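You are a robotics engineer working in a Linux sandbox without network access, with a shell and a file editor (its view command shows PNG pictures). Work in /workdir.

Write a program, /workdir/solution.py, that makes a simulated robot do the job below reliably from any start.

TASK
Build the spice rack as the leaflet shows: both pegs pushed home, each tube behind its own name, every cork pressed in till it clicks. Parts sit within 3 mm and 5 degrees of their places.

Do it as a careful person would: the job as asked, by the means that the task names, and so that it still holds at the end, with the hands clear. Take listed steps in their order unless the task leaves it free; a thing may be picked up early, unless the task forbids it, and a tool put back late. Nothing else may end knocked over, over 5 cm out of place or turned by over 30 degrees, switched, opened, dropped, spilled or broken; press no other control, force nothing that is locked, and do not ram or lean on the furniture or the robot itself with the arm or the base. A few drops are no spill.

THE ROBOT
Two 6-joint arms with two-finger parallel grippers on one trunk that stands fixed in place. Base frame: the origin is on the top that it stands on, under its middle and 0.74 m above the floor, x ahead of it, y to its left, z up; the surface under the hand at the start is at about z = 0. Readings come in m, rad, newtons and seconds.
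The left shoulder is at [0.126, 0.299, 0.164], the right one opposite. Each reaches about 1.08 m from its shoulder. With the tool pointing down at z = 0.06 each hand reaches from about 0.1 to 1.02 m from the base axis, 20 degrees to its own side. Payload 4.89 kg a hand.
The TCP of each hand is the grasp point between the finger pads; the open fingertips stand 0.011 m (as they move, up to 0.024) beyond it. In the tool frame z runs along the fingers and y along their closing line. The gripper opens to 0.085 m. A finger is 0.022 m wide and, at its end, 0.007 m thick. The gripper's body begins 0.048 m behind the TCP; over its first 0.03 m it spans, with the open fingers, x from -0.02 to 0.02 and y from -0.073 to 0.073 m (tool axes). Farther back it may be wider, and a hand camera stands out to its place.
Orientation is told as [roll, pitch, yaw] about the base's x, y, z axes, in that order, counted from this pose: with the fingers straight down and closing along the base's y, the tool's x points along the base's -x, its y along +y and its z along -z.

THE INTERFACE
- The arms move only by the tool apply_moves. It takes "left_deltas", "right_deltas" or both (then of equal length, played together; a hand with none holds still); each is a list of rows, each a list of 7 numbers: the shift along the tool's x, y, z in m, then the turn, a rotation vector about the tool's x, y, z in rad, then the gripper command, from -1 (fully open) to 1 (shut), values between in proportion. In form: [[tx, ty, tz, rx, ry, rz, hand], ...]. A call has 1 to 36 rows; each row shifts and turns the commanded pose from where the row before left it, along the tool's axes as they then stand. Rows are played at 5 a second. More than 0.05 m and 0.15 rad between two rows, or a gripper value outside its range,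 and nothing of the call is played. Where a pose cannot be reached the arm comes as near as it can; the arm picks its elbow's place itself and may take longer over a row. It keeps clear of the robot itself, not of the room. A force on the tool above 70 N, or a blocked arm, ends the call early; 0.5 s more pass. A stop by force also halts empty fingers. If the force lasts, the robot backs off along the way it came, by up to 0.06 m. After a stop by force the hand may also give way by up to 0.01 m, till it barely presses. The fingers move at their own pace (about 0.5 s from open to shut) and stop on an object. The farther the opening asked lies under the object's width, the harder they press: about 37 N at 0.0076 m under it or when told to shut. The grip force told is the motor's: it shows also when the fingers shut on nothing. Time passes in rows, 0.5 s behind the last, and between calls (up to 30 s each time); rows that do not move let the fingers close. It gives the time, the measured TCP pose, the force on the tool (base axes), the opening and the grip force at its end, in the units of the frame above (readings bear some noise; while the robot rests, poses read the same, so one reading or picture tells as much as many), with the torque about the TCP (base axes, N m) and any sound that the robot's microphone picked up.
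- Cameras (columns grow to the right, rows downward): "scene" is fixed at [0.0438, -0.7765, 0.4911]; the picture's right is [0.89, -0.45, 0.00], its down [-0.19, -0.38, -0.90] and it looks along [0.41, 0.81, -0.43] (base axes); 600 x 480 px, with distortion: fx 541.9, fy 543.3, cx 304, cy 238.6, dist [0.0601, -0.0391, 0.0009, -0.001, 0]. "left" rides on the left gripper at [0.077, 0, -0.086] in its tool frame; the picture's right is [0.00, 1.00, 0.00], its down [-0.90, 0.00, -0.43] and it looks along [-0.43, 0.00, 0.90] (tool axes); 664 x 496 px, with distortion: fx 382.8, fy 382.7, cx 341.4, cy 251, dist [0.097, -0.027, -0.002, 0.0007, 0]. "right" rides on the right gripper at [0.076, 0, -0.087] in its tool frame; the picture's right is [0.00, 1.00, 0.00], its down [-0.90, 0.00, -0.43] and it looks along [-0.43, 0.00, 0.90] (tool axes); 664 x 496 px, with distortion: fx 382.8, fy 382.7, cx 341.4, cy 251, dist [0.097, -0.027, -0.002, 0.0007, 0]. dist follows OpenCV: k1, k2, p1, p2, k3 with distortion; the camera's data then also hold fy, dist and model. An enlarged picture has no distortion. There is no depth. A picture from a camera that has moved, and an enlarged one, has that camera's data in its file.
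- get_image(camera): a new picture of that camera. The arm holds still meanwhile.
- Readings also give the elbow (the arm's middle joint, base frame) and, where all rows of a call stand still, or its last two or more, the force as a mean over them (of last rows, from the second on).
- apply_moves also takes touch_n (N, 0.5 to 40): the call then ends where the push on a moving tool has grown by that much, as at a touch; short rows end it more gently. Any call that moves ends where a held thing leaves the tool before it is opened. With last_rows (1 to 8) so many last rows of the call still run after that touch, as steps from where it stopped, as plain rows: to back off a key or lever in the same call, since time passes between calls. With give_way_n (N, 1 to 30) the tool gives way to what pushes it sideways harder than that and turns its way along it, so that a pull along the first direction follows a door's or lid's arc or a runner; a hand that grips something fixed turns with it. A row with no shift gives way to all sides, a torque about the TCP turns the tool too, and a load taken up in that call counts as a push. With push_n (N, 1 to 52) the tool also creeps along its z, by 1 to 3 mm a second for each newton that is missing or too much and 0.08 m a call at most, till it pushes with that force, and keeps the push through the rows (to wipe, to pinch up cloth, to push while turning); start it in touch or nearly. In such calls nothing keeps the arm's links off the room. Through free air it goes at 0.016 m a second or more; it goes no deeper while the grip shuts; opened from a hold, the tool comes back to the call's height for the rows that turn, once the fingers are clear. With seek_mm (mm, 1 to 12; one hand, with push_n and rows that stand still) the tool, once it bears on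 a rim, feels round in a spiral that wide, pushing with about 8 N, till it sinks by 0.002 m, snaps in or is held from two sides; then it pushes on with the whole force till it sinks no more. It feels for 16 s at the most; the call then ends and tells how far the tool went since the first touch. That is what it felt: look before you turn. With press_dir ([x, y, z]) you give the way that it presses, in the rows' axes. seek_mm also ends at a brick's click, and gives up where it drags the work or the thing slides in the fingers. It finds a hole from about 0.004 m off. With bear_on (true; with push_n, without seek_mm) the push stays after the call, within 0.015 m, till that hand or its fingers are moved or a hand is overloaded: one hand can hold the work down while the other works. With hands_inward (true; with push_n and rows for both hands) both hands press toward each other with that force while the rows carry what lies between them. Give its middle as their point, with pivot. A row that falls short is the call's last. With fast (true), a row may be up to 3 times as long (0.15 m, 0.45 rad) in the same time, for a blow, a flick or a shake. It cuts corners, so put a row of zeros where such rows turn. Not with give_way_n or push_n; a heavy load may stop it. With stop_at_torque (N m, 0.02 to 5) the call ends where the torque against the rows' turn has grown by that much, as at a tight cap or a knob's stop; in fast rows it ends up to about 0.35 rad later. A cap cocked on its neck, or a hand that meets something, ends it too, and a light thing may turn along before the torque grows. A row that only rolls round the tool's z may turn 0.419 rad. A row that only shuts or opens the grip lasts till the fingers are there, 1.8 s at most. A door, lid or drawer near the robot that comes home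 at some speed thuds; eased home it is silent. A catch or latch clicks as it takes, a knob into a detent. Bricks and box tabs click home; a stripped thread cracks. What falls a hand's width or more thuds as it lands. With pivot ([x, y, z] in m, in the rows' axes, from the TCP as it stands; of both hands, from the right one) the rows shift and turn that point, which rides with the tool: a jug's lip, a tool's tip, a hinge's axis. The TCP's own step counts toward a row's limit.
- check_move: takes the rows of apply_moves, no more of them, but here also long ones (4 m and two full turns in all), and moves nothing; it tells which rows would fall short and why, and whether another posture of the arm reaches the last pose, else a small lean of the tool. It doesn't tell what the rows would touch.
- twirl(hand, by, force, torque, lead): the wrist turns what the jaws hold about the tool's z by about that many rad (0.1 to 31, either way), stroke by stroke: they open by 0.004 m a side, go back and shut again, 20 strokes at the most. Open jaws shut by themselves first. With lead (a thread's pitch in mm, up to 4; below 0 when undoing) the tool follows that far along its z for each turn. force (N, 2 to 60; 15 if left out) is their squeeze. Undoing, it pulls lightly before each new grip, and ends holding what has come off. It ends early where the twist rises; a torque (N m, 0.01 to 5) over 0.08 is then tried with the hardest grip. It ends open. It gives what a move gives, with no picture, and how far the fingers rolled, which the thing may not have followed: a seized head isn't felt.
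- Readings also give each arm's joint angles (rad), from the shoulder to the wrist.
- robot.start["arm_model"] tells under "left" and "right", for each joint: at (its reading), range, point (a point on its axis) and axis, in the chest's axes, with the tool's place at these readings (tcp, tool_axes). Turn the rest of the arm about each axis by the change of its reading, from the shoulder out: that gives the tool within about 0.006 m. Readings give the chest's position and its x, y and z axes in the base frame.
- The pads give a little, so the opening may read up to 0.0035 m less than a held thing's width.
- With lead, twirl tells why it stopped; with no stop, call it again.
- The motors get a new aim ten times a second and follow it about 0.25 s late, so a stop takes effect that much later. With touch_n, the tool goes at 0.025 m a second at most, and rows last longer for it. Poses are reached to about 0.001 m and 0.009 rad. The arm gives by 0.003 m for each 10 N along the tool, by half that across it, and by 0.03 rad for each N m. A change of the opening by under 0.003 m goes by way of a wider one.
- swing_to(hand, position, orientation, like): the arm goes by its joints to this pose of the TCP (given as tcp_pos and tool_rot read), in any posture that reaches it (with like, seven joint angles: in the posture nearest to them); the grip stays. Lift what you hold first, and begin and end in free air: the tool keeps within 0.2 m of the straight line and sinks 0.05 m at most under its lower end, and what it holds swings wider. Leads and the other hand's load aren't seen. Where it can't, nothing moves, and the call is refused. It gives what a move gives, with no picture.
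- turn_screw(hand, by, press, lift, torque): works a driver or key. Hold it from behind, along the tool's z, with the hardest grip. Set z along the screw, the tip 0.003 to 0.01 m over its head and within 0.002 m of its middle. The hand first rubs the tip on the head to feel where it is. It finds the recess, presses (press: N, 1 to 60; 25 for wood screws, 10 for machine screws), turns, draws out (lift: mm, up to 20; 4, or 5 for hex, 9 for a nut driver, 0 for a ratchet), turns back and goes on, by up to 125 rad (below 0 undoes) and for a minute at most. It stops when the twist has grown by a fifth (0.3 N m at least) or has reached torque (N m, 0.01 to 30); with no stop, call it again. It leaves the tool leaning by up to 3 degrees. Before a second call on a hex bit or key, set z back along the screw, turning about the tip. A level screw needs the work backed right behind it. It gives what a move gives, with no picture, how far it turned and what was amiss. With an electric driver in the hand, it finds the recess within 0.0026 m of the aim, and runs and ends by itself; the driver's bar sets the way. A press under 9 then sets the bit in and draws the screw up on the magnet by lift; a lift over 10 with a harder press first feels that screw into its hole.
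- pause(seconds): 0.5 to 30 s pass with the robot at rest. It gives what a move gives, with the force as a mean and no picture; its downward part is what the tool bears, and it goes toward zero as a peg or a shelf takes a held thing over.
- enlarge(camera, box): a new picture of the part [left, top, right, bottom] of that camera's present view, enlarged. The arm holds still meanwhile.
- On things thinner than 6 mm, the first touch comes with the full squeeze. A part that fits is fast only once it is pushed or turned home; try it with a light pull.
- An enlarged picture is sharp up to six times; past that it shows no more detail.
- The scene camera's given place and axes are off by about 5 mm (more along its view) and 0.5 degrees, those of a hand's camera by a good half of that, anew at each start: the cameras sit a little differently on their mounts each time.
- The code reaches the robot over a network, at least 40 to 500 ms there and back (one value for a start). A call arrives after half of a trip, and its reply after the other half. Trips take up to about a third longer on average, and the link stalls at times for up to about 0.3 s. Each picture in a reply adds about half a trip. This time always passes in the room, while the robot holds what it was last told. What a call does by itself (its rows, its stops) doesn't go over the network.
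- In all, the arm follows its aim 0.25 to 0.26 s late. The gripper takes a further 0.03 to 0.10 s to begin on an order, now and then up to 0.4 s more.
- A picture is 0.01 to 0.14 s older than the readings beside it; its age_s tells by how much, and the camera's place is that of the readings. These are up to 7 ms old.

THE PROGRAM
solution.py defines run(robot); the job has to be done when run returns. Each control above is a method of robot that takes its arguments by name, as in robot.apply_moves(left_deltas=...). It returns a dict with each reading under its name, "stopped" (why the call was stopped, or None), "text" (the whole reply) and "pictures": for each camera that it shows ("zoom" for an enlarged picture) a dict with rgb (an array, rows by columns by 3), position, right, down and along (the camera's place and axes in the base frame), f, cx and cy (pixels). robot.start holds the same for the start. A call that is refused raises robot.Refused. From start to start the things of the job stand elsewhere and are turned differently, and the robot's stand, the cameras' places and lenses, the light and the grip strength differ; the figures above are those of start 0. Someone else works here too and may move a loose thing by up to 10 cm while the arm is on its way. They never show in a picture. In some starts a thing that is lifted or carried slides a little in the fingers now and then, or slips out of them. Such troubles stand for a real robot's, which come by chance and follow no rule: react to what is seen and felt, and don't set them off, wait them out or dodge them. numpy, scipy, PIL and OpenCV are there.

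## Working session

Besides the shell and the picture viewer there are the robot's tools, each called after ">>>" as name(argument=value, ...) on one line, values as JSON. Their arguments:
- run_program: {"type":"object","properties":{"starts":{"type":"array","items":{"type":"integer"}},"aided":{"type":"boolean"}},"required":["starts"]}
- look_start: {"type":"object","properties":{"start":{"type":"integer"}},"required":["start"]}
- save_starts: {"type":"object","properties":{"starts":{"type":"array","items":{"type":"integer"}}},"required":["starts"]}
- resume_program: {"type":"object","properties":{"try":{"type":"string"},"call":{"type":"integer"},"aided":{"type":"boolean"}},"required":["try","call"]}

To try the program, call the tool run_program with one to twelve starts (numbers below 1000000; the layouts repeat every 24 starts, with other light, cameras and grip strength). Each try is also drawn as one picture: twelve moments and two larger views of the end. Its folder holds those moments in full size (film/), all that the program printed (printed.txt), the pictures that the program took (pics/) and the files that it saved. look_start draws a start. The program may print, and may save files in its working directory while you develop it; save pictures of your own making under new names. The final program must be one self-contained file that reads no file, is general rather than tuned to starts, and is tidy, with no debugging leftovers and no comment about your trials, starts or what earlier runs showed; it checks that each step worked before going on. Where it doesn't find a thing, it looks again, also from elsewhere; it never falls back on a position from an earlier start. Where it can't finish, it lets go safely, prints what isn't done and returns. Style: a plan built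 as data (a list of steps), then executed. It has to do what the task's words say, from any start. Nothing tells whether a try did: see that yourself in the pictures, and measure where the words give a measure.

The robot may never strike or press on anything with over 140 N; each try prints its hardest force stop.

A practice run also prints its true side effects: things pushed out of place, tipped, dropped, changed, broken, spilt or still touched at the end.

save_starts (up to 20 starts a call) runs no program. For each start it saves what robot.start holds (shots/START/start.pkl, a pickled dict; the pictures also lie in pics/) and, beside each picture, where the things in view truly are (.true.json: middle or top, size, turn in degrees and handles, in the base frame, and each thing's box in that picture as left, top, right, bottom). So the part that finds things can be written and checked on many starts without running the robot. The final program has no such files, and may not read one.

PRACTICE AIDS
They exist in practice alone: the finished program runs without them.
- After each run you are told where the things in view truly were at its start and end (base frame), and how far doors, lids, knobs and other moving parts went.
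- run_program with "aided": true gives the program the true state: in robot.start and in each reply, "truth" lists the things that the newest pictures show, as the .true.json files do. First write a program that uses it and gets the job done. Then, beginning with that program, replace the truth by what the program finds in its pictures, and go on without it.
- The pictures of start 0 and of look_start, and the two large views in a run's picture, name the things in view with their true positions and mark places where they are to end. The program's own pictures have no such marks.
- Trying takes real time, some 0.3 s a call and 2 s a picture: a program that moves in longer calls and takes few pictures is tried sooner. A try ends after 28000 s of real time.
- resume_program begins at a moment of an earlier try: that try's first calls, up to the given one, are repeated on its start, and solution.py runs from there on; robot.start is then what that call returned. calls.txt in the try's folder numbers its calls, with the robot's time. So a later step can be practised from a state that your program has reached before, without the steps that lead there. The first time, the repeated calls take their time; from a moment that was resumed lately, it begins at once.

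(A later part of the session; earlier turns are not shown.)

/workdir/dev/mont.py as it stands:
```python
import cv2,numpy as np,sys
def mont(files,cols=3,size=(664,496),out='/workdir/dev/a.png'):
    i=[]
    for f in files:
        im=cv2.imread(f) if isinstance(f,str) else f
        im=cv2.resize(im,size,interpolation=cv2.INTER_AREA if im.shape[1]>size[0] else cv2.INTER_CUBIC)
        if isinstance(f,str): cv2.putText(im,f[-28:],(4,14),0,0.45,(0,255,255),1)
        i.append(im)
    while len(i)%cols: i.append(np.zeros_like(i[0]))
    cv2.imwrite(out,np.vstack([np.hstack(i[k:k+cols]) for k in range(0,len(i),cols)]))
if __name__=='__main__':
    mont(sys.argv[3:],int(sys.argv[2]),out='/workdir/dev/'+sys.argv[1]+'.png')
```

```bash
cd /workdir; cat src/d_arm.py src/e_plan.py
```

```text
# ---------------------------------------------------------------- moving an arm

ROWS = 36
GIVE = 0.3 * MM  # how far the arm gives for each newton
MARGINS = (0.025, 0.012, 0.005)
LEVELS = (0.14, 0.2, 0.26, 0.32, 0.38, 0.46)
CAMERA = pose((0.0765, 0, -0.0865), turn((0, -0.445, 0)) @ turn((0, 0, np.pi / 2)))  # in the tool frame
DETOURS = [((x, 0, z), twist) for x, z in ((0, 0), (0.06, 0.03), (-0.06, 0.03), (0.14, 0.06), (-0.14, 0.06))
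           for twist in (0, 0.5, -0.5)]


def aimed(eye, target, yaw):
    """The tool pose that has its camera at the eye, looking at the target."""
    along = (target - eye) / norm(target - eye)
    right = np.cross([np.cos(yaw), np.sin(yaw), 0], along)
    right /= norm(right)
    return pose(eye, np.c_[right, np.cross(along, right), along]) @ inv(CAMERA)


def straight(A, B, count):
    step = difference(B, A)
    return np.array([nudged(A, step * t) for t in np.linspace(0, 1, count + 1)[1:]])


def paced(poses):
    """Rows along a finely sampled leg, starting and ending slowly."""
    steps = np.array([difference(b, a) for a, b in zip(poses, poses[1:])])
    effort = np.maximum(norm(steps[:, :3]) / 0.042, norm(steps[:, 3:]) / 0.125)
    effort = np.r_[0, np.cumsum(effort + 1e-9)]
    count = int(np.ceil(effort[-1])) + 2
    speed = np.minimum(1, 0.35 * np.minimum(np.arange(count) + 1, count - np.arange(count)))
    at = np.interp(np.cumsum(speed) / speed.sum() * effort[-1], effort, np.arange(len(poses)))
    index = np.minimum(at.astype(int), len(steps) - 1)
    return [nudged(poses[i], steps[i] * (a - i)) for i, a in zip(index, at)]


class Arm:
    """One arm with its gripper and camera. Every move starts from the measured pose."""

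    def __init__(self, cell, hand):
        self.cell, self.hand = cell, hand
        self.gap = OPEN
        self.load = None
        self.hold = None  # the pose of the load in the tool frame
        self.origin = None  # and the pose at which it was taken
        self.mount = np.zeros(6)  # how the camera sits off its given place
        self.refused = []  # poses that the robot has said it cannot reach

    def read(self, name):
        return np.array(self.cell.reply[f"{self.hand}_{name}"])

    @property
    def T(self):
        return pose(self.read("tcp_pos"), Rotation.from_euler("xyz", self.read("tool_rot")).as_matrix()) @ DOWN

    @property
    def q(self):
        return inverse(self.hand, self.T)[0]

    @property
    def other(self):
        return next(arm for arm in self.cell.arms if arm is not self)

    @property
    def overlap(self):
        """How far the load reaches in between the fingers."""
        return fingertip(self.read("finger_gap")) - place(self.hold, fixed_edges(self.load.kind)[:, :3])[:, 2].min()

    def riders(self):
        """Spheres of the gripper and its load, in the tool frame, with room for the load to slide."""
        balls = gripper_spheres(self.read("finger_gap"))
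        if self.load is None:
            return balls
        load = LOAD_SPHERES[self.load.kind]
        slid = [place(shifted(self.hold, slide * UP), load[:, :3]) for slide in (0, 0.6 * self.overlap)]
        return np.vstack([balls] + [np.c_[centres, load[:, 3]] for centres in slid])

    def spheres(self, q):
        centres, radii = arm_spheres(self.hand, q, gripper_spheres(self.read("finger_gap")))
        return np.vstack([np.c_[centres[0], radii], FEET[self.hand]])

    def room(self, poses, riders, ignore=(), other_q=PARKED):
        """As Table.room, with the poses that the robot has refused as further obstacles."""
        poses = np.reshape(poses, (-1, 4, 4))
        things, robot = self.cell.table.room(self.hand, inverse(self.hand, poses), riders,
                                             self.other.spheres(other_q), [*ignore, self.load])
        for T in self.refused:
            unlike = norm((poses - T)[:, :3, 3]) + 0.06 * norm((poses - T)[:, :3, :3].reshape(-1, 9))
            robot = np.minimum(robot, unlike[:, None] - 0.015)
        return things, robot

    def crowding(self, moves, riders, ignore=()):
        """For each list of poses, how tight it is there; infinite where the arm cannot go."""
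        shape = np.shape(moves)[:2] + (-1,)
        things, robot = (gaps.reshape(shape).min(axis=1) for gaps in self.room(moves, riders, ignore))
        tight = np.exp(-things / 0.006).sum(axis=1) / 20 + np.exp(-np.maximum(robot, 0) / 0.015).sum(axis=1) / 5
        elbow = inverse(self.hand, moves)[:, 2].reshape(shape[:2]).min(axis=1)
        tight += 3 * np.maximum(0, 1 - elbow)  # an outstretched arm is inexact
        return np.where((things.min(axis=1) > 1.5 * MM) & (robot.min(axis=1) > 2 * MM), tight, np.inf)

    def rows(self, poses):
        """The argument that tells the robot to pass through these poses."""
        steps = [difference(inv(A) @ B, np.eye(4)) for A, B in zip([self.T, *poses], poses)]
        return {self.hand + "_deltas": [[*step.tolist(), 1 - 2 * self.gap / OPEN] for step in steps]}

    def falls_short(self, reply, poses):
        """Tells whether the reply names a pose as out of reach, and remembers that pose."""
        row = re.search(r"(out of reach|fall short)\D*(\d+)", reply["text"])
        if row:
            self.refused.append(poses[int(row[2]) - 1])
        return row is not None

    def play(self, poses, **options):
        """Plays poses as rows and returns why the arm stopped early, or None."""
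        for chunk in np.array_split(poses, -(-len(poses) // ROWS)):
            reply = self.cell.call("apply_moves", **self.rows(chunk), **options)
            if self.load and self.read("finger_gap") < 4 * MM:
                lost = self.let_go(0.03)
                self.cell.table.forget(lost)
                raise Trouble(f"the {lost.kind} slipped out of the fingers")
            if self.falls_short(reply, chunk):
                raise Trouble(f"the {self.hand} arm fell short of a pose")
            if reply["stopped"]:
                return reply["stopped"]
        return None

    def grip(self, gap):
        self.gap = gap
        self.play([self.T])

    def let_go(self, gap):
        thing, self.load = self.load, None
        thing.T = self.T @ self.hold
        self.grip(gap)
        return thing

    def follow(self, poses):
        """A move through free air."""
        stopped = self.play([*poses, poses[-1]])
        if stopped:
            raise Trouble(stopped)

    def glide(self, goal):
        self.follow(paced([self.T, goal]))

    def aim(self, goal):
        """Takes up what error a move to the goal has left."""
        for _ in range(4):
            miss = difference(goal, self.T)
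            if norm(miss[:3]) < 0.3 * MM and norm(miss[3:]) < 0.003:
                break
            self.follow([nudged(self.T, 0.7 * miss)])

    def feel(self, goal, force=5, pace=5 * MM):
        """Moves slowly toward the goal, and tells whether a touch ended the move."""
        step = difference(goal, self.T)
        count = int(max(norm(step[:3]) / pace, norm(step[3:]) / 0.05)) + 1
        return self.play(straight(self.T, goal, count), touch_n=force) is not None

    def mean_force(self):
        self.play([self.T] * 4)
        return self.read("ft_force")

    def route(self, goal):
        """Legs to the goal that keep clear of everything: up, across by the joints, and down."""
        riders, other_q, dice = self.riders(), self.other.q, self.cell.dice
        near, robot = self.room([self.T, goal], riders, other_q=other_q)
        if near[1].min() < 0:
            raise NoWay(f"no room for the {self.hand} arm at its goal")
        from_robot = np.clip(robot.min(axis=0) - 2 * MM, -0.03, 0)

        def clear(leg, need):
            things, robot = self.room(leg, riders, other_q=other_q)
            return (things >= need).all() and (robot >= from_robot).all()

        def lifts(T, room):
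            heights = [0] + [level - T[2, 3] for level in LEVELS if level > T[2, 3] + 0.01]
            legs = [[T, *straight(T, raised(T, height), 12)] for height in heights]
            return [leg for leg in legs if clear(leg, np.minimum(room - 2 * MM, MARGINS[-1]))]

        def across(A, B):
            qa, qb = inverse(self.hand, [A, B])
            count = int(np.nan_to_num(np.abs(qb - qa).max()) / 0.03) + 2
            return forward(self.hand, np.linspace(qa, qb, count))[0]

        ups, downs = lifts(self.T, near[0]), lifts(goal, near[1])
        for margin in MARGINS:
            need = np.minimum(margin, near.min(axis=0) - 2 * MM)
            if margin > MARGINS[-1]:
                need[WRIST:] = margin
            pairs = list(product(*([leg for leg in legs if clear(leg[-1], need)] for legs in (ups, downs))))
            for up, down in sorted(pairs, key=lambda pair: pair[0][-1][2, 3] ** 2 + pair[1][-1][2, 3] ** 2):
                if clear(across(up[-1], down[-1]), need):
                    return [up, across(up[-1], down[-1]), down[::-1]]
            for _ in range(80 if pairs else 0):
                up, down = pairs[dice.integers(len(pairs))]
                via = flat(*dice.uniform((0.25, -0.3, 0.2, -np.pi), (0.6, 0.3, 0.55, np.pi))) @ DOWN
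                legs = [across(up[-1], via), across(via, down[-1])]
                if all(clear(leg, need) for leg in legs):
                    return [up, *legs, down[::-1]]
        raise NoWay(f"no clear way for the {self.hand} arm")

    def travel(self, goal, then=()):
        """Goes to the goal once the robot has confirmed the route, and the poses that are to follow."""
        for _ in range(3):
            legs = [leg for leg in self.route(goal) if norm(difference(leg[0], leg[-1])) > MM]
            poses = [T for leg in legs for T in paced(leg)] or [goal]
            some = [*poses[::-1][::len(poses) // (ROWS - len(then)) + 1][::-1], *then]
            if not self.falls_short(self.cell.call("check_move", **self.rows(some)), some):
                return self.follow(poses)
        raise NoWay(f"the {self.hand} arm would meet the robot's body")

    def park(self):
        if np.abs(self.q - PARKED).max() > 0.05:
            self.travel(forward(self.hand, PARKED)[0][0])

    def look(self):
        picture = self.cell.call("get_image", camera=self.hand)["pictures"][self.hand]
        return View(picture, self, np.vstack([TRUNK] + [arm.spheres(arm.q) for arm in self.cell.arms]))

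    def look_from(self, eye, target, yaw):
        """A view of the target from as near to the eye point and yaw as the arm gets."""
        self.other.park()
        for shift, twist in DETOURS:
            goal = aimed(np.add(eye, shift), target, yaw + twist)
            if np.isfinite(self.crowding([[goal, raised(goal, -0.02)]], self.riders())):
                with suppress(NoWay):
                    self.travel(goal)
                    return self.look()
        raise NoWay(f"the {self.hand} camera cannot be brought over that place")


# ---------------------------------------------------------------- the plan

@dataclass(frozen=True, eq=False)
class Step:
    """Builds one part in: it is put at a seat that is given in the frame of another part."""
    name: str
    kind: str
    onto: str
    seat: np.ndarray


PLAN = [
    *(Step(f"upright {n}", "upright", "plinth", flat(x * MM, ROW * MM, 10 * MM)) for n, x in enumerate(ENDS, 1)),
    Step("rail", "rail", "plinth", flat(0, ROW * MM, 76 * MM)),
    *(Step(f"peg {n}", "peg", f"upright {n}", flat(0, -14 * MM, 84.5 * MM)) for n in (1, 2)),
    *(Step(f"tube {n}", "tube", "plinth", flat(x * MM, ROW * MM, 14 * MM)) for n, x in enumerate(POCKETS, 1)),
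    *(Step(f"cork {n}", "cork", f"tube {n}", flat(0, 0, 118 * MM)) for n in range(1, 8)),
]


@dataclass(frozen=True)
class Handling:
    """How a kind of part is gripped and put in. Lengths are in mm, in the part's frame."""
    grips: list  # point, closing axis, width, and how far the fingertips pass the point
    spins: int  # turns about its z at which it looks the same
    hovers: list  # from its seat to places where the camera sees that seat
    entry: tuple  # from its seat to where the way in begins
    caught: float  # this near to its seat it stays in when let go
    push: tuple  # where the shut fingertips push it home
    force: float = 6  # newtons, at which the way in ends
    release: float = 0  # how far short of its seat the hand lets go


X, Y = np.eye(3)[:2]
HANDLING = {
    "upright": Handling([((0, 0, 65), X, 18, 14), ((0, 0, 50), Y, 44, 8)], spins=2, hovers=[(0, 0, 60)],
                        entry=(0, 0, 18), caught=7, push=(0, 0, 101)),
    "rail": Handling([((0, 0, 7), Y, 44, 4)], spins=2, hovers=[(0, 70, 70), (0, -90, 70)],
                     entry=(0, 0, 39), caught=20, push=(20, 0, 14)),
    "peg": Handling([((0, -23, 0), X, 16, 5.5), ((0, -23, 0), -X, 16, 5.5), ((0, 10, 0), X, 8, 5.5)], spins=1,
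                    hovers=[(0, 37, 55), (0, 10, 75)], entry=(0, -43, 1), caught=22, push=(0, -32, -4),
                    force=3, release=15),  # a gripped peg would jam if it went all the way
    "tube": Handling([((0, 0, 105), Y, 24.8, 18), ((0, 0, 112), Y, 24.8, 4), ((0, 0, 60), Y, 24.8, 4)], spins=24,
                     hovers=[(0, 0, 120)], entry=(0, 0, 80), caught=4, push=(0, 0, 130), force=10),
    "cork": Handling([((0, 0, 18.5), Y, 26.3, 8), ((0, 0, 13), Y, 26.3, 4), ((0, 0, 12.7), UP, 25.5, 7)], spins=24,
                     hovers=[(0, 0, 55)], entry=(0, 0, 16), caught=7, push=(0, 0, 25.5), force=12),
}
LEANS = (0, 8, -8, 15, -15, 30, -30, 45, -45, 90, -90, 135, -135, 180)
STAND_OFF = 0.06
SHUT_TIPS = np.array([11, 7]) * MM  # half the width and half the thickness of the shut fingertips
MIDDLE = np.array([0.35, -0.05, 0])  # of the part of the table that both arms reach well


@dataclass(eq=False)
class Seat:
    """Where a thing is to go; entry and hovers are shifts from there, as in Handling."""
    T: np.ndarray
    entry: np.ndarray
    hovers: list

    @property
    def out(self):
        return self.entry / norm(self.entry)


@dataclass(eq=False)
class Grasp:
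    """A way to bring a thing to its seat."""
    cost: float
    arm: Arm
    thing: Thing
    hold: np.ndarray  # the thing's pose in the tool frame
    width: float
    opening: float
    spin: np.ndarray  # how the thing is turned in its seat, where it looks the same
    hover: int


@cache
def holds(kind):
    """Holds of a kind as (cost, pose in the tool frame, width, opening), the plainest first."""
    found = []
    for rank, (point, across, width, depth) in enumerate(HANDLING[kind].grips):
        for lean, shallower, slack in product(np.radians(LEANS), (0, 4, 9), (16, 7)):
            if shallower <= 11 * np.sin(abs(lean)) + 2:
                z = turn(lean * across) @ (X if across[2] else -UP)
                tcp = np.array(point) * MM + z * ((depth - shallower) * MM - fingertip(width * MM))
                cost = 0.7 * rank + min(4 * abs(lean), 3) + shallower / 4 + (slack < 10)
                found.append((cost, inv(pose(tcp, np.c_[np.cross(across, z), across, z])), width * MM,
                              (width + slack) * MM))
    return sorted(found, key=lambda hold: hold[0])


def backed(tool, distance):
    return tool @ pose((0, 0, -distance))


def taking(tool):
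    """The poses that the tool passes as it takes a thing at this pose."""
    return [backed(tool, STAND_OFF), backed(tool, STAND_OFF / 2), tool, raised(tool, 0.03), raised(tool, 0.08)]


def seat_of(step, table):
    T, handling = table.named(step.onto).T @ step.seat, HANDLING[step.kind]
    return Seat(T, T[:3, :3] @ handling.entry * MM, np.array(handling.hovers) @ T[:3, :3].T * MM)


def resting_place(T):
    return Seat(T, 0.025 * UP, [0.06 * UP])


def from_above(tools):
    """Which tool poses point well down, with the fingers closing along a level line."""
    return (tools[..., 2, 2] < -0.6) & (np.abs(tools[..., 2, 1]) < 0.1)


def best_grasp(arms, things, seat):
    """The arm, thing and hold that bring one of the things to the seat most easily, or None."""
    kind = things[0].kind
    spins = np.array([flat(yaw=yaw) for yaw in np.linspace(0, 2 * np.pi, HANDLING[kind].spins, endpoint=False)])
    best = None
    for (plain, hold, width, opening), arm in product(holds(kind), arms):
        plain += 0.5 * (np.abs(arm.other.q - PARKED).max() > 0.05)
        puts = seat.T @ spins @ inv(hold)
        takes = {thing: thing.T @ spins @ inv(hold) for thing in things}
        takes = {thing: tools for thing, tools in takes.items() if from_above(tools).any()}
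        if best and plain > best.cost or not takes or not from_above(puts).any():
            continue
        fingers, good = gripper_spheres(opening), from_above(puts)
        putting = np.full((len(seat.hovers), len(spins)), np.inf)
        for costs, hover in zip(putting, seat.hovers):
            costs[good] = arm.crowding([[T, backed(T, STAND_OFF), shifted(T, seat.entry), shifted(T, hover)]
                                        for T in puts[good]], fingers, things)
        for thing, tools in takes.items() if np.isfinite(putting).any() else []:
            getting, good = np.full(len(spins), np.inf), from_above(tools)
            getting[good] = arm.crowding([taking(T) for T in tools[good]], fingers, [thing])
            roll, seat_roll = (np.nan_to_num(inverse(arm.hand, poses)[:, 5]) for poses in (tools, puts))
            tried = thing.failures[arm.hand] + arm.cell.table.doubts(thing)
            costs = plain + tried + getting[:, None] + putting.min(axis=0)
            costs += 0.05 * (np.abs(roll[:, None] - seat_roll) + np.abs(roll[:, None]) + np.abs(seat_roll))
            if kind == "tube":  # its label is to face the way that the plinth's names do
                costs += 1 - np.eye(len(spins))
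            i, j = np.unravel_index(np.argmin(costs), costs.shape)
            if costs[i, j] < (best.cost if best else np.inf):
                best = Grasp(costs[i, j], arm, thing, hold @ inv(spins[i]), width, opening,
                             spins[j] @ inv(spins[i]), int(np.argmin(putting[:, j])))
    return best


def best_push(arms, thing, seat, reach):
    """The arm and tool pose with which shut fingertips push the thing home from that far out."""
    tips = place(seat.T, np.array(HANDLING[thing.kind].push) * MM)
    yaws = heading(seat.T) + np.radians([90, 270] if thing.kind == "peg" else np.arange(0, 360, 30))
    tools = [flat(*tips, yaw) @ DOWN @ pose(rotation=turn(lean * X))
             for yaw, lean in product(yaws, np.radians([0, 8, -8, 15, -15, 30, -30]))]
    tools = [shifted(backed(T, fingertip(0)), np.abs(seat.out @ T[:3, :2]) @ SHUT_TIPS * seat.out) for T in tools]
    starts = [shifted(tool, reach * seat.out) for tool in tools]
    moves = [[tool, start, backed(start, STAND_OFF)] for tool, start in zip(tools, starts)]
    costs = np.array([arm.crowding(moves, gripper_spheres(0), [thing])
                      + [0.1 * norm(difference(tool, arm.T) * [5, 5, 5, 1, 1, 1]) + 4 * norm(tool[:2, 2])
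                         for tool in tools] for arm in arms])
    i, j = np.unravel_index(np.argmin(costs), costs.shape)
    if np.isinf(costs[i, j]):
        raise Trouble(f"no room to push the {thing.kind} home")
    return arms[i], tools[j]


def best_drag(arms, table, thing):
    """The arm, tool pose and shift with which shut fingertips draw the thing out into free room."""
    others, points = [t for t in table.things if t is not thing], thing.points
    top = points[points[:, 2] > points[:, 2].max() - 1.5 * MM].mean(axis=0)
    ways = [turn((0, 0, yaw)) @ X * 0.04 for yaw in np.radians(np.arange(0, 360, 15))]
    way = min(ways, key=lambda way: norm(thing.middle + way - MIDDLE)
              + sum(np.exp(-distance_to(others, points + share * way) / 0.03).mean() for share in (0.3, 1)))
    options = []
    for arm, yaw, lean in product(arms, np.radians(np.arange(0, 360, 30)), (0, 0.25, -0.25, 0.5, -0.5)):
        corner = np.array([-np.sign(lean) * SHUT_TIPS[0], 0, fingertip(0)])
        tool = flat(*top, yaw) @ DOWN @ pose(rotation=turn(lean * Y)) @ pose(-corner)
        moves = [[backed(tool, STAND_OFF), tool, shifted(tool, way)]]
        options.append((arm.crowding(moves, gripper_spheres(0), [thing])[0] + 4 * abs(lean), arm, tool))
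    cost, arm, tool = min(options, key=lambda option: option[0])
    if np.isinf(cost) or top[2] > 0.05:
        raise Trouble(f"no way to grip the {thing.kind}, nor to draw it out")
    return arm, tool, way


def free_places(table, thing):
    """Poses at which the thing could be set down, the roomy ones first."""
    others = [t for t in table.things if t is not thing]
    spots = np.mgrid[0.24:0.5:0.02, -0.36:0.4:0.02, 0:1].reshape(3, -1).T
    room = np.minimum(distance_to(others, spots), 0.08) - 0.1 * norm(spots - MIDDLE)
    for _ in range(4):
        spot = spots[np.argmax(room)]
        room[norm(spots - spot) < 0.1] = -1
        yield from (t.T for t in restings(thing.kind, spot, 45) if distance_to(others, t.points).min() > 0.012)


def halfway(arms, table, things, seat, limit):
    """A grasp and a resting place from which a thing goes on to its seat at a cost under the limit."""
    for thing in things:
        for T in free_places(table, thing) if best_grasp(arms, [thing], resting_place(thing.T)) else []:
            grasp = best_grasp(arms, [thing], resting_place(T))
            if grasp:
                now, thing.T = thing.T, T @ grasp.spin
                onward, thing.T = best_grasp(arms, [thing], seat), now
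                if onward and onward.cost < limit:
                    return grasp, resting_place(T)
    return None


def best_way(arms, table, things, seat):
    """A grasp, or None, and where to set the thing down first if it lies badly for its seat."""
    direct = best_grasp(arms, things, seat)
    if direct and direct.hold[2, 2] < -0.8:
        return direct, None
    return halfway(arms, table, things, seat, direct.cost - 2 if direct else np.inf) or (direct, None)
```

```bash
cd /workdir; cat src/f_cell.py
```

```text
# ---------------------------------------------------------------- carrying the plan out

STOCK = {"leaflet": 1, "rail": 1, "block": 1, "holder": 1, "tube": 7, "upright": 2, "peg": 2, "cork": 7}
SURVEY = {  # where each camera stands, half a metre up, and the point of the table that it looks at
    "left": [((0.47, 0.36), (0.52, 0.42)), ((0.28, 0.28), (0.3, 0.36)),
             ((0.48, 0.08), (0.54, 0.06)), ((0.22, 0.05), (0.2, 0.0))],
    "right": [((0.24, -0.16), (0.22, -0.32)), ((0.49, -0.22), (0.54, -0.38)),
              ((0.47, -0.08), (0.48, -0.14)), ((0.3, -0.02), (0.3, 0.02))],
}
ATTEMPTS = 9


def well_seen(thing, views, around):
    return sum(len(visible_edges(thing, view, around)[0]) for view in views) > 0.4 * len(fixed_edges(thing.kind))


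def leaning(distance, angle):
    """The freedom of a part that stands in a socket."""
    return np.diag([0, 0, 0, angle, angle, 0])[3:5].tolist() + np.diag([distance] * 2 + [0] * 4)[:2].tolist()


def held_freedom(tool, T):
    """How a thing at pose T may be off in the fingers of the tool, if it has not slid."""
    x, y, z = tool[:3, :3].T
    lever = T[:3, 3] - place(tool, (0, 0, 0.015))
    shifts = [np.r_[shift, 0, 0, 0] for shift in (0.003 * x, 0.0025 * y)]
    return np.array(shifts + [np.r_[np.cross(axis, lever), axis] for axis in (0.01 * x, 0.015 * y, 0.01 * z)])


class Cell:
    """The robot at its table."""

    def __init__(self, robot):
        self.robot, self.reply = robot, robot.start
        self.table, self.dice = Table(), np.random.default_rng(0)
        self.arms = [Arm(self, hand) for hand in HANDS]
        self.busy = self.arms[0]  # the arm that works on the present step
        self.colours = None  # of the plinth's patches, in the order of its pockets
        self.clicked = False

    def call(self, control, **arguments):
        try:
            reply = getattr(self.robot, control)(**arguments)
        except self.robot.Refused as refusal:
            raise NoWay(str(refusal)) from refusal
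        self.clicked |= "snap" in reply["text"]
        if control == "apply_moves":
            self.reply = reply
        return reply

    # ---- finding things

    def survey(self, again=0):
        """Views of the whole table; each further survey takes them from other sides."""
        views = []
        for arm in self.arms[::-1]:
            for eye, target in SURVEY[arm.hand]:
                shift = self.dice.uniform(-0.06, 0.06, 3) * (again > 0)
                with suppress(Trouble):
                    views.append(arm.look_from(np.r_[eye, 0.5] + shift, np.r_[target, 0], 0.9 * np.sin(2 * again)))
        return views

    def circle_over(self, arm, point, height, yaws):
        views = []
        for yaw in yaws:
            out = np.array([np.cos(yaw), np.sin(yaw), 0])
            centre = np.array([*point[:2], 0])
            with suppress(Trouble):
                views.append(arm.look_from(centre - 0.06 * out + height * UP, centre + 0.03 * out, yaw))
        return views

    def set_up(self):
        """Finds the plinth, calibrates both cameras on it, and then finds all else."""
        table = self.table
        for arm in self.arms:
            arm.glide(raised(arm.T, 0.42 - arm.T[2, 3]))
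        for again in range(3):
            views = self.survey(again)
            own = {arm: [view for view in views if view.arm is arm] for arm in self.arms}
            found = [(support(plinth, own[arm], []), plinth) for arm in self.arms
                     for plinth in search("plinth", 1, own[arm], [], table)]
            if not found:
                continue
            plinth = max(found, key=lambda pair: pair[0])[1]
            for arm, side in zip(self.arms, (0.6, -0.6)):
                own[arm] += self.circle_over(arm, plinth.middle, 0.33, side + np.array([-1.9, -0.6, 0.6, 1.9]))
            if all(calibrate(arm, plinth, [v for v in own[arm] if well_seen(plinth, [v], [])]) for arm in self.arms):
                break
        else:
            raise Trouble("the plinth was not found")
        views = sum(own.values(), [])
        plinth.name, plinth.built = "plinth", True
        table.things = [plinth] + search("leaflet", 1, views, [plinth], table)
        table.high = np.array([border(views, table.things, 0, 0.66, 0.9) or table.high[0],
                               border(views, table.things, 1, 0.52, 0.9) or table.high[1]])
        table.low[1] = border(views, table.things, 1, -0.44, -0.8) or table.low[1]
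        self.colours = patch_colours(plinth, views, table.things)
        self.take_stock(views)

    def take_stock(self, views):
        """Drops from the model what the views show to be gone, and seeks all that is missing."""
        table = self.table
        for thing in [t for t in table.things if not t.built and well_seen(t, views, table.things)]:
            if fit(thing, views, lying_freedom(thing, 0.004), table.things) < FOUND:
                table.forget(thing)
        if well_seen(table.anchor, views, table.things) and not self.follow_rack(views):
            for plinth in search("plinth", 1, views, [t for t in table.things if not t.built], table):
                table.move_rack(table.named("plinth"), plinth.T)
        for kind, count in STOCK.items():
            missing = count - len(table.all(kind))
            if missing and kind == "tube":
                self.find_tubes(views)
            elif missing:
                table.things += search(kind, missing, views, table.things, table)
        table.last_seen = None

    def find_tubes(self, views):
        """Adds the missing tubes, each named after the patch on the plinth that has its colour."""
        table = self.table
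        wanted = [n for n in range(7) if table.named(f"tube {n + 1}") is None]
        tubes = [tube for holder in table.all("holder") for tube in tubes_in(holder, views, table.things)]
        if len(tubes) < len(wanted):
            tubes += search("tube", len(wanted) - len(tubes) + 1, views, table.things + tubes, table)
        if not tubes:
            return
        colours = [colour(tube, LABEL_SKIN, views, table.things + tubes) for tube in tubes]
        unlike = cdist(colours, self.colours[wanted], "sqeuclidean")
        for i, j in zip(*linear_sum_assignment(unlike + 0.1 * np.arange(len(tubes))[:, None])):
            if unlike[i, j] < 0.5:
                tubes[i].name = f"tube {wanted[j] + 1}"
                table.things.append(tubes[i])

    def follow_rack(self, views):
        """Measures where the rack stands now; tells whether it was found."""
        anchor = self.table.anchor
        before = anchor.T
        found = fit(anchor, views, sliding(0.006, 0.025), self.table.things) > FOUND
        now, anchor.T = anchor.T, before
        if found:
            self.table.move_rack(anchor, now)
        return found

    def stands_out(self, step, views):
        """How far the step's part is seen to stand out of its seat, or None if it is not in it."""
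        self.follow_rack(views)
        seat, others = seat_of(step, self.table), [t for t in self.table.things if t.name != step.name]
        freedom = np.array([np.r_[0.004 * seat.out, 0, 0, 0], *leaning(0.001, 0.02)])
        guesses = [Thing(step.kind, shifted(seat.T, out * MM * seat.out))
                   for out in range(0, HANDLING[step.kind].caught + 4, 7)]
        scores = [fit(guess, views, freedom, others) for guess in guesses]
        return difference(guesses[np.argmax(scores)].T, seat.T)[:3] @ seat.out if max(scores) > FOUND else None

    def fallen_in(self, step, views):
        """A missing part that has fallen onto the step's seat, or into it, as a list of one or none."""
        table = self.table
        if step.kind == "cork":
            score, cork = cork_on(table.named(step.onto), views, table.things)
            if score - 0.06 * table.doubts(cork) > (FOUND + SURE) / 2:
                return [cork]
        part = Thing(step.kind, seat_of(step, table).T, step.name, built=True)
        likely = table.named(step.name) is None and table.doubts(part) < 2
        return [part] if likely and self.stands_out(step, views) is not None else []

    def seek(self, step):
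        """Looks again, first near by and then all over, till a part for the step is known."""
        table = self.table
        for again in range(4):
            if table.last_seen is not None:
                views = self.circle_over(self.arms[int(table.last_seen[1] > 0)], table.last_seen, 0.45, (-1.2, 0, 1.2))
            elif table.parts_for(step):
                return
            else:
                views = self.survey(again + 1)
            self.take_stock(views)
            if len(table.all(step.kind)) < STOCK[step.kind]:
                table.things += self.fallen_in(step, views)
        if not table.parts_for(step):
            raise LookupError(f"no part for {step.name} was found")

    # ---- taking and putting

    def reach_for(self, step):
        """Brings a hand before a part; returns the grasp, and where it has to be set down first, if at all."""
        for _ in range(12):
            parts, seat = self.table.parts_for(step), seat_of(step, self.table)
            grasp, spot = best_way(self.arms, self.table, parts, seat)
            if grasp is None:
                self.draw_out(parts[self.dice.integers(len(parts))])
                raise Trouble(f"the {step.kind} could not be gripped where it lay, and was drawn out")
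            arm, tool = grasp.arm, grasp.thing.T @ inv(grasp.hold)
            grasp.thing.failures[arm.hand] += 0.7
            arm.other.park()
            self.busy, arm.gap = arm, grasp.opening
            with suppress(NoWay):
                arm.travel(backed(tool, STAND_OFF), then=taking(tool))
                return grasp, spot
        raise Trouble(f"no {step.kind} can be reached")

    def draw_out(self, thing):
        """Draws a thing along the table with shut fingertips, away from what hems it in."""
        self.table.forget(thing)
        arm, tool, way = best_drag(self.arms, self.table, thing)
        arm.other.park()
        self.busy, arm.gap = arm, 0
        arm.travel(backed(tool, STAND_OFF), then=[tool, shifted(tool, way)])
        arm.feel(backed(tool, 0.012))
        if arm.feel(backed(tool, -0.006), 2, pace=1.5 * MM):
            arm.play(straight(arm.T, shifted(arm.T, way), 16), push_n=3, press_dir=(-UP @ arm.T[:3, :3]).tolist())
        arm.feel(backed(arm.T, 0.01))

    def measure_part(self, thing, view):
        """Measures from close by where a loose part is and, if there is any doubt, which way up."""
        things, thing.close_ups = self.table.things, [view, *thing.close_ups]
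        seen = fit(thing, [view], lying_freedom(thing, 0.008), things)
        if seen < SURE:
            better, T = best_resting(thing, thing.close_ups, things)
            if better > max(FOUND, support(thing, thing.close_ups, things) + 0.06):
                thing.T = T
                raise Trouble(f"the {thing.kind} lies another way than it seemed")
        if seen < FOUND:
            self.table.forget(thing)
            raise Trouble(f"the {thing.kind} is not where it was")

    def pick(self, grasp):
        arm, thing, table = grasp.arm, grasp.thing, self.table
        for _ in range(3):
            before = thing.T
            self.measure_part(thing, arm.look())
            tool = thing.T @ inv(grasp.hold)
            if norm(difference(thing.T, before) * [1, 1, 1, 0.05, 0.05, 0.05]) < 5 * MM:
                break
            arm.travel(backed(tool, STAND_OFF), then=taking(tool))
        if np.isinf(arm.crowding([[tool, backed(tool, STAND_OFF / 2)]], arm.riders(), [thing])):
            raise Trouble(f"no room to grip the {thing.kind} that way")
        arm.glide(backed(tool, STAND_OFF - 5 * MM))
        if arm.feel(tool):
            table.forget(thing)
            raise Trouble(f"the fingers met something on their way to the {thing.kind}")
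        arm.grip(0)
        if abs(arm.read("finger_gap") - grasp.width) > 3.5 * MM:
            arm.grip(grasp.opening)
            table.forget(thing)
            raise Trouble(f"the fingers did not shut on the {thing.kind}")
        off = difference(inv(arm.T) @ thing.T, grasp.hold)
        arm.load, arm.origin, thing.close_ups = thing, thing.T, []
        arm.hold = nudged(grasp.hold, off * [1, 0, 1, 0, 1, 0])  # the fingers centre and square what they grip
        if arm.feel(shifted(arm.T, thing.way_out), 12):
            arm.feel(tool)
            arm.let_go(grasp.opening)
            raise Trouble(f"the {thing.kind} does not come free")
        thing.way_out = 0.03 * UP

    def measure_hold(self, arm, view):
        """Measures how the load sits in the fingers, where it may have slid or swung."""
        load, tool = arm.load, arm.T
        others, T = [t for t in self.table.things if t is not load], tool @ arm.hold
        firm = held_freedom(tool, T)
        slid = np.vstack([np.r_[0.004 * UP, 0, 0, 0], firm])
        swung = slid[[4, 0, 1, 2]] * [[10], [1], [1], [1]]
        guesses, scores = [Thing(load.kind, T)], []
        scores.append(fit(guesses[0], [view], firm, others))
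        for slide, (freedom, doubt) in product(np.arange(0, arm.overlap, 0.008), ((slid, 0.06), (swung, 0.14))):
            if max(scores) + doubt < 0.85:
                guesses.append(Thing(load.kind, raised(T, -slide)))
                scores.append(fit(guesses[-1], [view], freedom, others) - doubt)
        if max(scores) < FOUND - 0.05:
            raise Trouble(f"the {load.kind} is not seen as it should be in the fingers")
        load.T = guesses[np.argmax(scores)].T
        arm.hold = inv(tool) @ load.T

    def measure_seat(self, step, view):
        table = self.table
        if not self.follow_rack([view]):
            table.last_seen = table.anchor.middle
            raise Trouble("the rack is not where it was")
        base = table.named(step.onto)
        before = base.T
        if base.kind == "plinth":
            if fit(base, [view], sliding(0.0015, 0.004), table.things) < FOUND:
                base.T = before
        elif fit(base, [view], np.array(leaning(0.001, 0.03)), table.things) < FOUND - 0.1:
            base.T = before
            raise Trouble(f"{base.name} is not seen in its place")

    def lead_in(self, arm, goal, seat, force, caught=np.inf, release=0):
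        """Brings the tool from above to the goal by way of the entry; returns how far it fell short.

        Where the load meets a rim, it is drawn back a little and tried again on the side to which it was pushed.
        """
        start, end = shifted(goal, seat.entry), shifted(goal, (release * MM - force * GIVE) * seat.out)
        if np.isinf(arm.crowding([[start, end]], gripper_spheres(arm.read("finger_gap") + 7 * MM))):
            raise Trouble(f"no room to put the {arm.load.kind} in that way")
        arm.glide(raised(start, max(0, arm.T[2, 3] - start[2, 3])))
        for _ in range(0 if arm.feel(start) else 5):
            arm.aim(start)
            arm.feel(end, force, pace=2.5 * MM)
            short = difference(arm.T, goal)[:3] @ seat.out
            if self.clicked or short < caught * MM:
                break
            aside = difference(arm.T, end)[:3] + GIVE * arm.mean_force()
            aside -= aside @ seat.out * seat.out
            end = shifted(end, aside / norm(aside) * min(norm(aside) + 0.5 * MM, 1.5 * MM))
            start = shifted(end, (difference(arm.T, end)[:3] @ seat.out + 4 * MM) * seat.out)
        return difference(arm.T, goal)[:3] @ seat.out

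    def set_down(self, arm, T, opening):
        """Puts the load down on the table, or back into the holder, at pose T."""
        spot, tool = resting_place(T), T @ inv(arm.hold)
        if np.isinf(arm.crowding([[tool, backed(tool, STAND_OFF)]], gripper_spheres(opening))):
            raise NoWay(f"no room to put the {arm.load.kind} down there")
        arm.travel(shifted(tool, spot.hovers[0]), then=[tool, backed(tool, STAND_OFF)])
        with suppress(Trouble):
            self.measure_hold(arm, arm.look())
        self.lead_in(arm, T @ inv(arm.hold), spot, force=4)
        arm.let_go(opening).T = T
        arm.glide(backed(arm.T, STAND_OFF))

    def put_in(self, grasp, step):
        """Brings the load into its seat and lets go; tells whether it was felt to be home."""
        arm, thing, table, handling = grasp.arm, grasp.thing, self.table, HANDLING[step.kind]
        for _ in range(3):
            seat = seat_of(step, table)
            goal = seat.T @ grasp.spin @ inv(arm.hold)
            arm.travel(shifted(goal, seat.hovers[grasp.hover]), then=[shifted(goal, seat.entry), goal])
            view = arm.look()
            self.measure_hold(arm, view)
            self.measure_seat(step, view)
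            seat, self.clicked = seat_of(step, table), False
            goal = seat.T @ grasp.spin @ inv(arm.hold)
            short = self.lead_in(arm, goal, seat, handling.force, handling.caught, handling.release)
            if self.clicked or short < handling.caught * MM:
                arm.let_go(grasp.opening)
                thing.T, thing.name, thing.built = seat.T, step.name, True
                arm.glide(backed(arm.T, STAND_OFF))
                return self.clicked if step.kind == "cork" else short < 1.5 * MM
            print(f"{step.name}: stopped {short / MM:.0f} mm short of its seat")
            arm.feel(shifted(arm.T, max(0, 1.1 * norm(seat.entry) - short) * seat.out), 10)
        table.last_seen = seat.T[:3, 3]
        raise Trouble("it does not go in")

    def push_home(self, step, out):
        """Pushes a part that stands out of its seat with shut fingers; tells whether it got home."""
        thing, seat, reach = self.table.named(step.name), seat_of(step, self.table), max(out, 0) + 6 * MM
        arm, tool = best_push(self.arms, thing, seat, reach)
        if arm is not self.busy:
            arm.other.park()
        self.busy, arm.gap = arm, 0
        start, force = shifted(tool, reach * seat.out), 1.5 * HANDLING[step.kind].force
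        arm.travel(backed(start, STAND_OFF), then=[start, tool])
        if not arm.feel(start):
            arm.feel(shifted(tool, -force * GIVE * seat.out), force, pace=1.5 * MM)
        short = difference(arm.T, tool)[:3] @ seat.out
        arm.glide(shifted(arm.T, 6 * MM * seat.out))
        arm.gap = 0.05
        arm.glide(backed(arm.T, STAND_OFF))
        return short < 2 * MM

    def bring(self, step):
        """Fetches a part for the step and puts it in; tells whether it was felt to be home."""
        for _ in range(3):
            grasp, spot = self.reach_for(step)
            self.pick(grasp)
            if spot is None:
                return self.put_in(grasp, step)
            self.set_down(grasp.arm, spot.T @ grasp.spin, grasp.opening)
        raise Trouble(f"the {step.kind} could not be turned the right way")

    def check(self, step):
        """Looks, from elsewhere too if need be, how far the step's part stands out of its seat."""
        thing = self.table.named(step.name)
        out = self.stands_out(step, [self.busy.look()])
        if out is None:
            out = self.stands_out(step, self.circle_over(self.busy, thing.middle, 0.36, (-1.2, 0, 1.2)))
        if out is None:
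            self.table.forget(thing)
            raise Trouble("it is not in its seat")
        return out

    def build(self, step):
        self.seek(step)
        home = not self.table.parts_for(step)[0].built and self.bring(step)
        seat = seat_of(step, self.table)
        unsure = (2.5 + 2.5 * seat.out[2]) * MM  # from above, a height is seen less exactly
        out = self.check(step)
        for pushes in range(3):
            if home and (out < unsure or pushes == 2):
                return
            if pushes < 2:
                home, out = self.push_home(step, out), self.check(step)
        thing = self.table.named(step.name)
        thing.T, thing.built, thing.way_out = shifted(thing.T, out * seat.out), False, seat.entry
        raise Trouble("it does not go home, and is taken out again")

    def make_safe(self):
        """Puts down what a hand holds, and lifts that hand clear."""
        arm = self.busy
        opening = arm.read("finger_gap") + 8 * MM
        for T in [arm.origin, *free_places(self.table, arm.load)] if arm.load else []:
            if arm.load:
                with suppress(Trouble):
                    self.set_down(arm, T, opening)
        with suppress(Trouble):
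            while arm.load and np.isfinite(arm.crowding([[raised(arm.T, -0.01)]], gripper_spheres(opening))):
                if arm.feel(raised(arm.T, -0.01), 3):
                    break
        if arm.load:
            self.table.forget(arm.let_go(opening))
        with suppress(Trouble):
            arm.glide(raised(arm.T, np.clip(0.22 - arm.T[2, 3], 0, 0.08)))

    def carry_out(self, step):
        """Tries a step anew after each trouble; tells whether it was done."""
        for _ in range(ATTEMPTS):
            try:
                self.build(step)
                return True
            except Trouble as trouble:
                print(f"{step.name}: {trouble}")
                self.make_safe()
        return False


def run(robot):
    cell, left = Cell(robot), list(PLAN)
    try:
        cell.set_up()
        for step in PLAN:
            if cell.carry_out(step):
                left.remove(step)
            elif not any(part.built for part in cell.table.parts_for(step)):
                break
    except (Trouble, LookupError) as trouble:
        print("Stopped:", trouble)
        cell.make_safe()
    for arm in cell.arms:
        with suppress(Trouble):
            arm.park()
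    print("Not done: " + ", ".join(step.name for step in left) if left else "The rack is built.")
```

```bash
cd /workdir; cat dev/wrap.py dev/rec.py dev/sum.py dev/tiles.py
```

```text
# ================= dev logging (not part of the final program)
import pickle as _pk, time as _tm, traceback as _tb, sys as _sys
np.set_printoptions(precision=1, suppress=True, linewidth=200)
_L = open('log.txt', 'w'); _REC = []; _N = [0]; _CELL = [None]
def _log(*a): print(*a, file=_L, flush=True)
_print = print
def print(*a, **k):
    if 'file' not in k and _FAILED and str(a[0]).startswith('The rack'): return
    if 'file' in k or str(a[0]).startswith(('FAILED', 'Stopped', 'Not', 'The', 'Trace', 'no part')) or len(str(a[0])) > 200: _print(*a, **k)
    if 'file' not in k: _log('!!', *a)
_look0 = Arm.look
def _look(self):
    v = _look0(self); v.n = _N[0]; _N[0] += 1
    v.call = _CALLS[0]; _REC.append(('view', v.n, self.hand, {a.hand: (a.q, float(a.read('finger_gap'))) for a in self.cell.arms}, self.T, {k: x for k, x in v.lens.items() if k != 'rgb'})); return v
Arm.look = _look
_fit0 = fit
def fit(thing, views, freedom, around=()):
    T0 = thing.T; who = _sys._getframe(1).f_code.co_name; s = _fit0(thing, views, freedom, around)
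    if who == '<listcomp>': who = _sys._getframe(2).f_code.co_name
    if who not in ('perched', 'search', 'calibrate', 'tubes_in', 'best_resting', 'cork_on'):
        d = difference(thing.T, T0); d[:3] = thing.middle - Thing(thing.kind, T0).middle
        R = views[0].arm.T[:3, :3]; d = np.r_[d[:3] @ R, d[3:] @ R]
        _log(f'   fit {who} {thing.kind} v{[v.n for v in views] if len(views) < 4 else len(views)} s={s:.2f} d={d * 1e3}')
        _REC.append(('fit', who, thing.kind, T0, thing.T, [v.n for v in views], {v.arm.hand: v.arm.mount for v in views}, np.array(freedom), [(t.kind, t.T) for t in around if t is not thing], s))
    return s
_call0 = Cell.call
_CALLS = [0]
def _call(self, control, **k):
    r = _call0(self, control, **k); _CALLS[0] += 1
    if control == 'check_move' and 'every row' not in r['text']: _log(f"   check {_CALLS[0]} {r['text'][-170:]}")
    if control != 'apply_moves': return r
    h = next(iter(k))[:-7]
    ex = [l for l in r['text'].split('\n') if not l.startswith(('time_s', 'left_', 'right_', 'chest', 'left joints', 'right joints', 'truth', 'stops so far', 'hardest press')) and l.strip()]
    if ex or r['stopped'] or 'touch_n' in k or norm(np.array(r[h + '_ft_force'])) > 3:
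        _log(f"   call {_CALLS[0]} t={r['time_s']:.0f} {h} {_sys._getframe(3).f_code.co_name} F={np.array(r[h + '_ft_force'])} gap={r[h + '_finger_gap']}", *[e[:110] for e in ex], *([r[h + '_tcp_pos'], r[h + '_joint angles']] if 'leant' in r['text'] or 'limit' in r['text'] else []))
    return r
Cell.call = _call
def _wrap(cls, name, say):
    f = getattr(cls, name)
    def g(self, *a, **k):
        r = None
        try:
            r = f(self, *a, **k); return r
        finally:
            _log(say(self, r, *a))
    setattr(cls, name, g)
_wrap(Cell, 'lead_in', lambda s, r, arm, *a: f'   short {r if r is None else round(r * 1e3, 1)}')
_wrap(Cell, 'take_stock', lambda s, r, v: f'stock {dict(Counter(t.kind for t in s.table.things))} {s.table.low * 1e3} {s.table.high * 1e3}')
_wrap(Cell, 'stands_out', lambda s, r, *a: f'   out {r if r is None else round(r * 1e3, 1)}')
_wrap(Cell, 'push_home', lambda s, r, *a: f'   pushed {r}')
_mh0 = Cell.measure_hold
def _mh(self, arm, view):
    h = arm.hold; k = arm.load.kind; m = Thing(k, h).middle; _mh0(self, arm, view); d = difference(arm.hold, h); d[:3] = Thing(k, arm.hold).middle - m
    _log(f'   HOLD {k} v{view.n} {d * 1e3}')
Cell.measure_hold = _mh
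_pick0 = Cell.pick
def _pick(self, g):
    _log(f"pick {g.thing.kind} {g.thing.name} at {g.thing.middle * 1e3} {g.arm.hand} cost {g.cost:.1f} lean {np.degrees(np.arccos(np.clip(-g.hold[2, 2], -1, 1))):.0f} call {_CALLS[0]}"); _pick0(self, g)
Cell.pick = _pick
_build0 = Cell.carry_out
def _build(self, st):
    _CELL[0] = self
    _REC.append(('state', st.name, _CALLS[0], [(t.kind, t.T, t.name, t.built) for t in self.table.things], {a.hand: a.mount for a in self.arms}, self.table.low, self.table.high, self.colours))
    _log(f"== {st.name} call {_CALLS[0]} t={self.reply['time_s']:.0f}"); return _build0(self, st)
Cell.carry_out = _build
_wrap(Arm, 'mean_force', lambda s, r: f'   rim F={r}')
_wrap(Cell, 'draw_out', lambda s, r, t: f'pick-drag {t.kind} {t.middle * 1e3}')
_wrap(Cell, 'fallen_in', lambda s, r, *a: f'   fallen_in {[(t.built, t.middle * 1e3, round(t.T[2, 2], 2)) for t in r or []]}')
_DROPS = []; _FAILED = []
if DROP_TEST:
    _rows0 = Arm.rows
    def _rows(self, poses):
        k = _rows0(self, poses); f = _sys._getframe(1)
        if self.load and _DROPS and _STEP[0] in _DROPS and f.f_code.co_name == 'play' and _sys._getframe(3).f_code.co_name == 'travel' and len(poses) > 8:
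            _DROPS.remove(_STEP[0]); rows = k[self.hand + '_deltas']; i = int(_RNG.integers(2, min(len(rows), 30) - 1))
            g = 1 - 2 * (float(self.read('finger_gap')) + 0.012) / OPEN
            rows[:] = rows[:i] + [r[:6] + [g] for r in rows[i:i + 2]] + [[0] * 6 + [g]] + [[0] * 6 + [1]] * 3
            print(f'INJECT {_STEP[0]} row {i}/{len(poses)} at', (poses[i][:3, 3] * 1e3).round())
        return k
    Arm.rows = _rows
    _STEP = [None]; _co = Cell.carry_out
    def _co2(self, st):
        global _RNG
        if _STEP[0] is None:
            _RNG = np.random.default_rng(int(self.robot.start['pictures']['scene']['rgb'].sum()))
            _DROPS.extend([f'upright {_RNG.integers(1, 3)}', f'peg {_RNG.integers(1, 3)}', *(f'cork {n}' for n in _RNG.choice(7, 2, replace=False) + 1)])
        _STEP[0] = st.name
        if self.table.named(st.onto) is None or not self.table.named(st.onto).built: return True
        try: ok = _co(self, st)
        except LookupError as e: print(e); ok = False
        if not ok: print('FAILED', st.name); _FAILED.append(st.name)
        return ok or st.kind not in ('upright', 'rail')
    Cell.carry_out = _co2
_run0 = run
def run(robot):
    t0 = _tm.time()
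    try: _run0(robot)
    except Exception: print(_tb.format_exc()[-900:])
    _print(f'real {_tm.time() - t0:.0f}s cpu {_tm.process_time():.0f}s calls {_CALLS[0]} pics {_N[0]}')
    _pk.dump(_REC, open('rec.pkl', 'wb'))
"""offline access to a run's recorded views and fits"""
import glob,pickle,sys,os,json
os.chdir('/workdir'); sys.path.insert(0,'/workdir/dev')
for f in sorted(glob.glob('/workdir/src/[a-f]*.py')): exec(compile(open(f).read(),f,'exec'))
from mont import mont
np.set_printoptions(precision=2,suppress=True,linewidth=170)
class A_:
    def __init__(s,h): s.hand=h; s.mount=np.zeros(6)
class Run:
    def __init__(s,name):
        s.dir=sorted(glob.glob(f'/workdir/runs/{name}*'))[0]
        s.rec=pickle.load(open(s.dir+'/rec.pkl','rb'))
        s.pics=[f for f in sorted(glob.glob(s.dir+'/pics/*.png'),key=lambda f:int(os.path.basename(f).split('_')[0])) if not os.path.basename(f).startswith('000')]
        s.vrec={r[1]:r for r in s.rec if r[0]=='view'}
        s.fits=[r for r in s.rec if r[0]=='fit']; s.states=[r for r in s.rec if r[0]=='state']
        s.arms={h:A_(h) for h in HANDS}
        if s.states:
            for h in HANDS: s.arms[h].mount=s.states[-1][4][h]
        s.pics=s.pics[len(s.pics)-len(s.vrec):]
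    def view(s,n):
        _,_,hand,qs,T,lens=s.vrec[n]
        S=[TRUNK]
        for h in HANDS:
            c,r=arm_spheres(h,qs[h][0],gripper_spheres(qs[h][1])); S+=[np.c_[c[0],r],FEET[h]]
        v=View(dict(lens,rgb=cv2.imread(s.pics[n])[:,:,::-1]),s.arms[hand],np.vstack(S)); v.tool=T; v.n=n; v.gap=qs[hand][1]
        return v
    def fits_of(s,n,who=None): return [f for f in s.fits if f[5]==[n] and (who is None or f[1]==who)]
def crop(view,layers,around=(),size=(660,660),pad=25,box=None):
    """layers: [(thing,colour)]"""
    uvs=[visible_edges(t,view,list(around))[1] for t,_ in layers]
    a=np.vstack(uvs+[view.project(layers[0][0].middle)[None]]); lo,hi=np.clip(a.min(0)-pad,0,view.size),np.clip(a.max(0)+pad,0,view.size)
    if box: lo,hi=np.array(box[:2]),np.array(box[2:])
    k=min(np.array(size)/(hi-lo)); c=(lo+hi)/2; t=np.array(size)/2-k*c
    im=cv2.warpAffine(view.rgb[:,:,::-1].astype(np.uint8),np.array([[k,0,t[0]],[0,k,t[1]]]),size,flags=cv2.INTER_CUBIC)
    for uv,(_,col) in zip(uvs,layers):
        for u in uv*k+t: cv2.circle(im,(int(u[0]*16),int(u[1]*16)),22,col,-1,cv2.LINE_AA,4)
    cv2.putText(im,f'v{view.n}',(4,16),0,0.6,(0,255,255),1)
    return im
RED,GREEN=(0,0,255),(0,255,0)
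def show(run,items,cols=3,size=(660,660)):
    ims=[]
    for n,who in items:
        v=run.view(n)
        fs=run.fits_of(n,who); groups={}
        for f in fs: groups.setdefault((f[1],f[2]),[]).append(f)
        for g in groups.values():
            f=list(max(g,key=lambda f:f[9])); f[3]=g[0][3]
            ims.append(crop(v,[(Thing(f[2],f[3]),RED),(Thing(f[2],f[4]),GREEN)],[Thing(k,T) for k,T in f[8]],size))
    mont(ims,min(cols,len(ims)),size)
if __name__=='__main__':
    show(Run(sys.argv[1]),[(int(a.split(':')[0]),(a.split(':')+[None])[1]) for a in sys.argv[2:]])
import sys,re,glob
def summ(f,full):
    out=[];cur=None
    for l in open(f):
        l=l.strip()
        if l.startswith('=='): cur=[l.split(' call')[0][3:]+'@'+l.split('call ')[1].split()[0]]; out.append(cur); continue
        if cur is None: continue
        if l.startswith('pick-drag'): cur.append('DRAG')
        elif l.startswith('pick'): m=re.search(r'\] (\w)\w+ cost (\S+) lean (\d+)',l); cur.append(m[1].upper()+(f'/{m[3]}' if m[3]!='0' else ''))
        elif l.startswith('HOLD'):
            d=[float(x) for x in re.findall(r'-?\d+\.\d*',l.split('[')[1])]
            if max(map(abs,d[:3]))>2 or max(map(abs,d[3:]))>25: cur.append(f'HOLD{l.split()[2]}{d}')
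        elif l.startswith('rim'): cur.append('rim')
        elif l.startswith('short'): cur.append('s'+l.split()[1])
        elif l.startswith('out'): cur.append('o'+l.split()[1])
        elif l.startswith('pushed'): cur.append('P'+l.split()[1][0])
        elif l.startswith('!!'): cur.append('!'+l.split(': ',1)[-1][:40])
        elif l.startswith('check'): cur.append('chk')
        elif l.startswith('call'):
            F=[float(x) for x in re.findall(r'-?\d+\.\d*',l.split('F=')[1].split(']')[0])]; n=sum(x*x for x in F)**.5
            if 'heard' in l: cur.append(l.split('heard: ')[1].split()[0][:5])
            if n>15: cur.append(f'F{n:.0f}')
    print('#',f.split('/')[-2],' | '.join(' '.join(c) for c in out if full or any(x[0] in '!HF' or x=='chk' or x=='PF' or (x[0]=='P' and not c[0].startswith('peg')) or x[:2] in('R/','L/') and int(x[2:])>20 for x in c[1:])))
for a in sys.argv[1:]:
    if a!='-f':
        for f in sorted(glob.glob(f'/workdir/runs/{a}*/log.txt')): summ(f,'-f' in sys.argv)
import sys; sys.path.insert(0,'/workdir/dev')
from rec import *
def tile(run,n,who,size=(660,660)):
    v=run.view(n); g=run.fits_of(n,who); f=max(g,key=lambda f:f[9])
    return crop(v,[(Thing(f[2],g[0][3]),RED),(Thing(f[2],f[4]),GREEN)],[Thing(k,T) for k,T in f[8]],size)
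if __name__=='__main__':
    ims=[]
    for a in sys.argv[1:]:
        r,n,who=a.split(':'); ims.append(tile(Run(r),int(n),who))
    mont(ims,min(3,len(ims)),(660,660))
```

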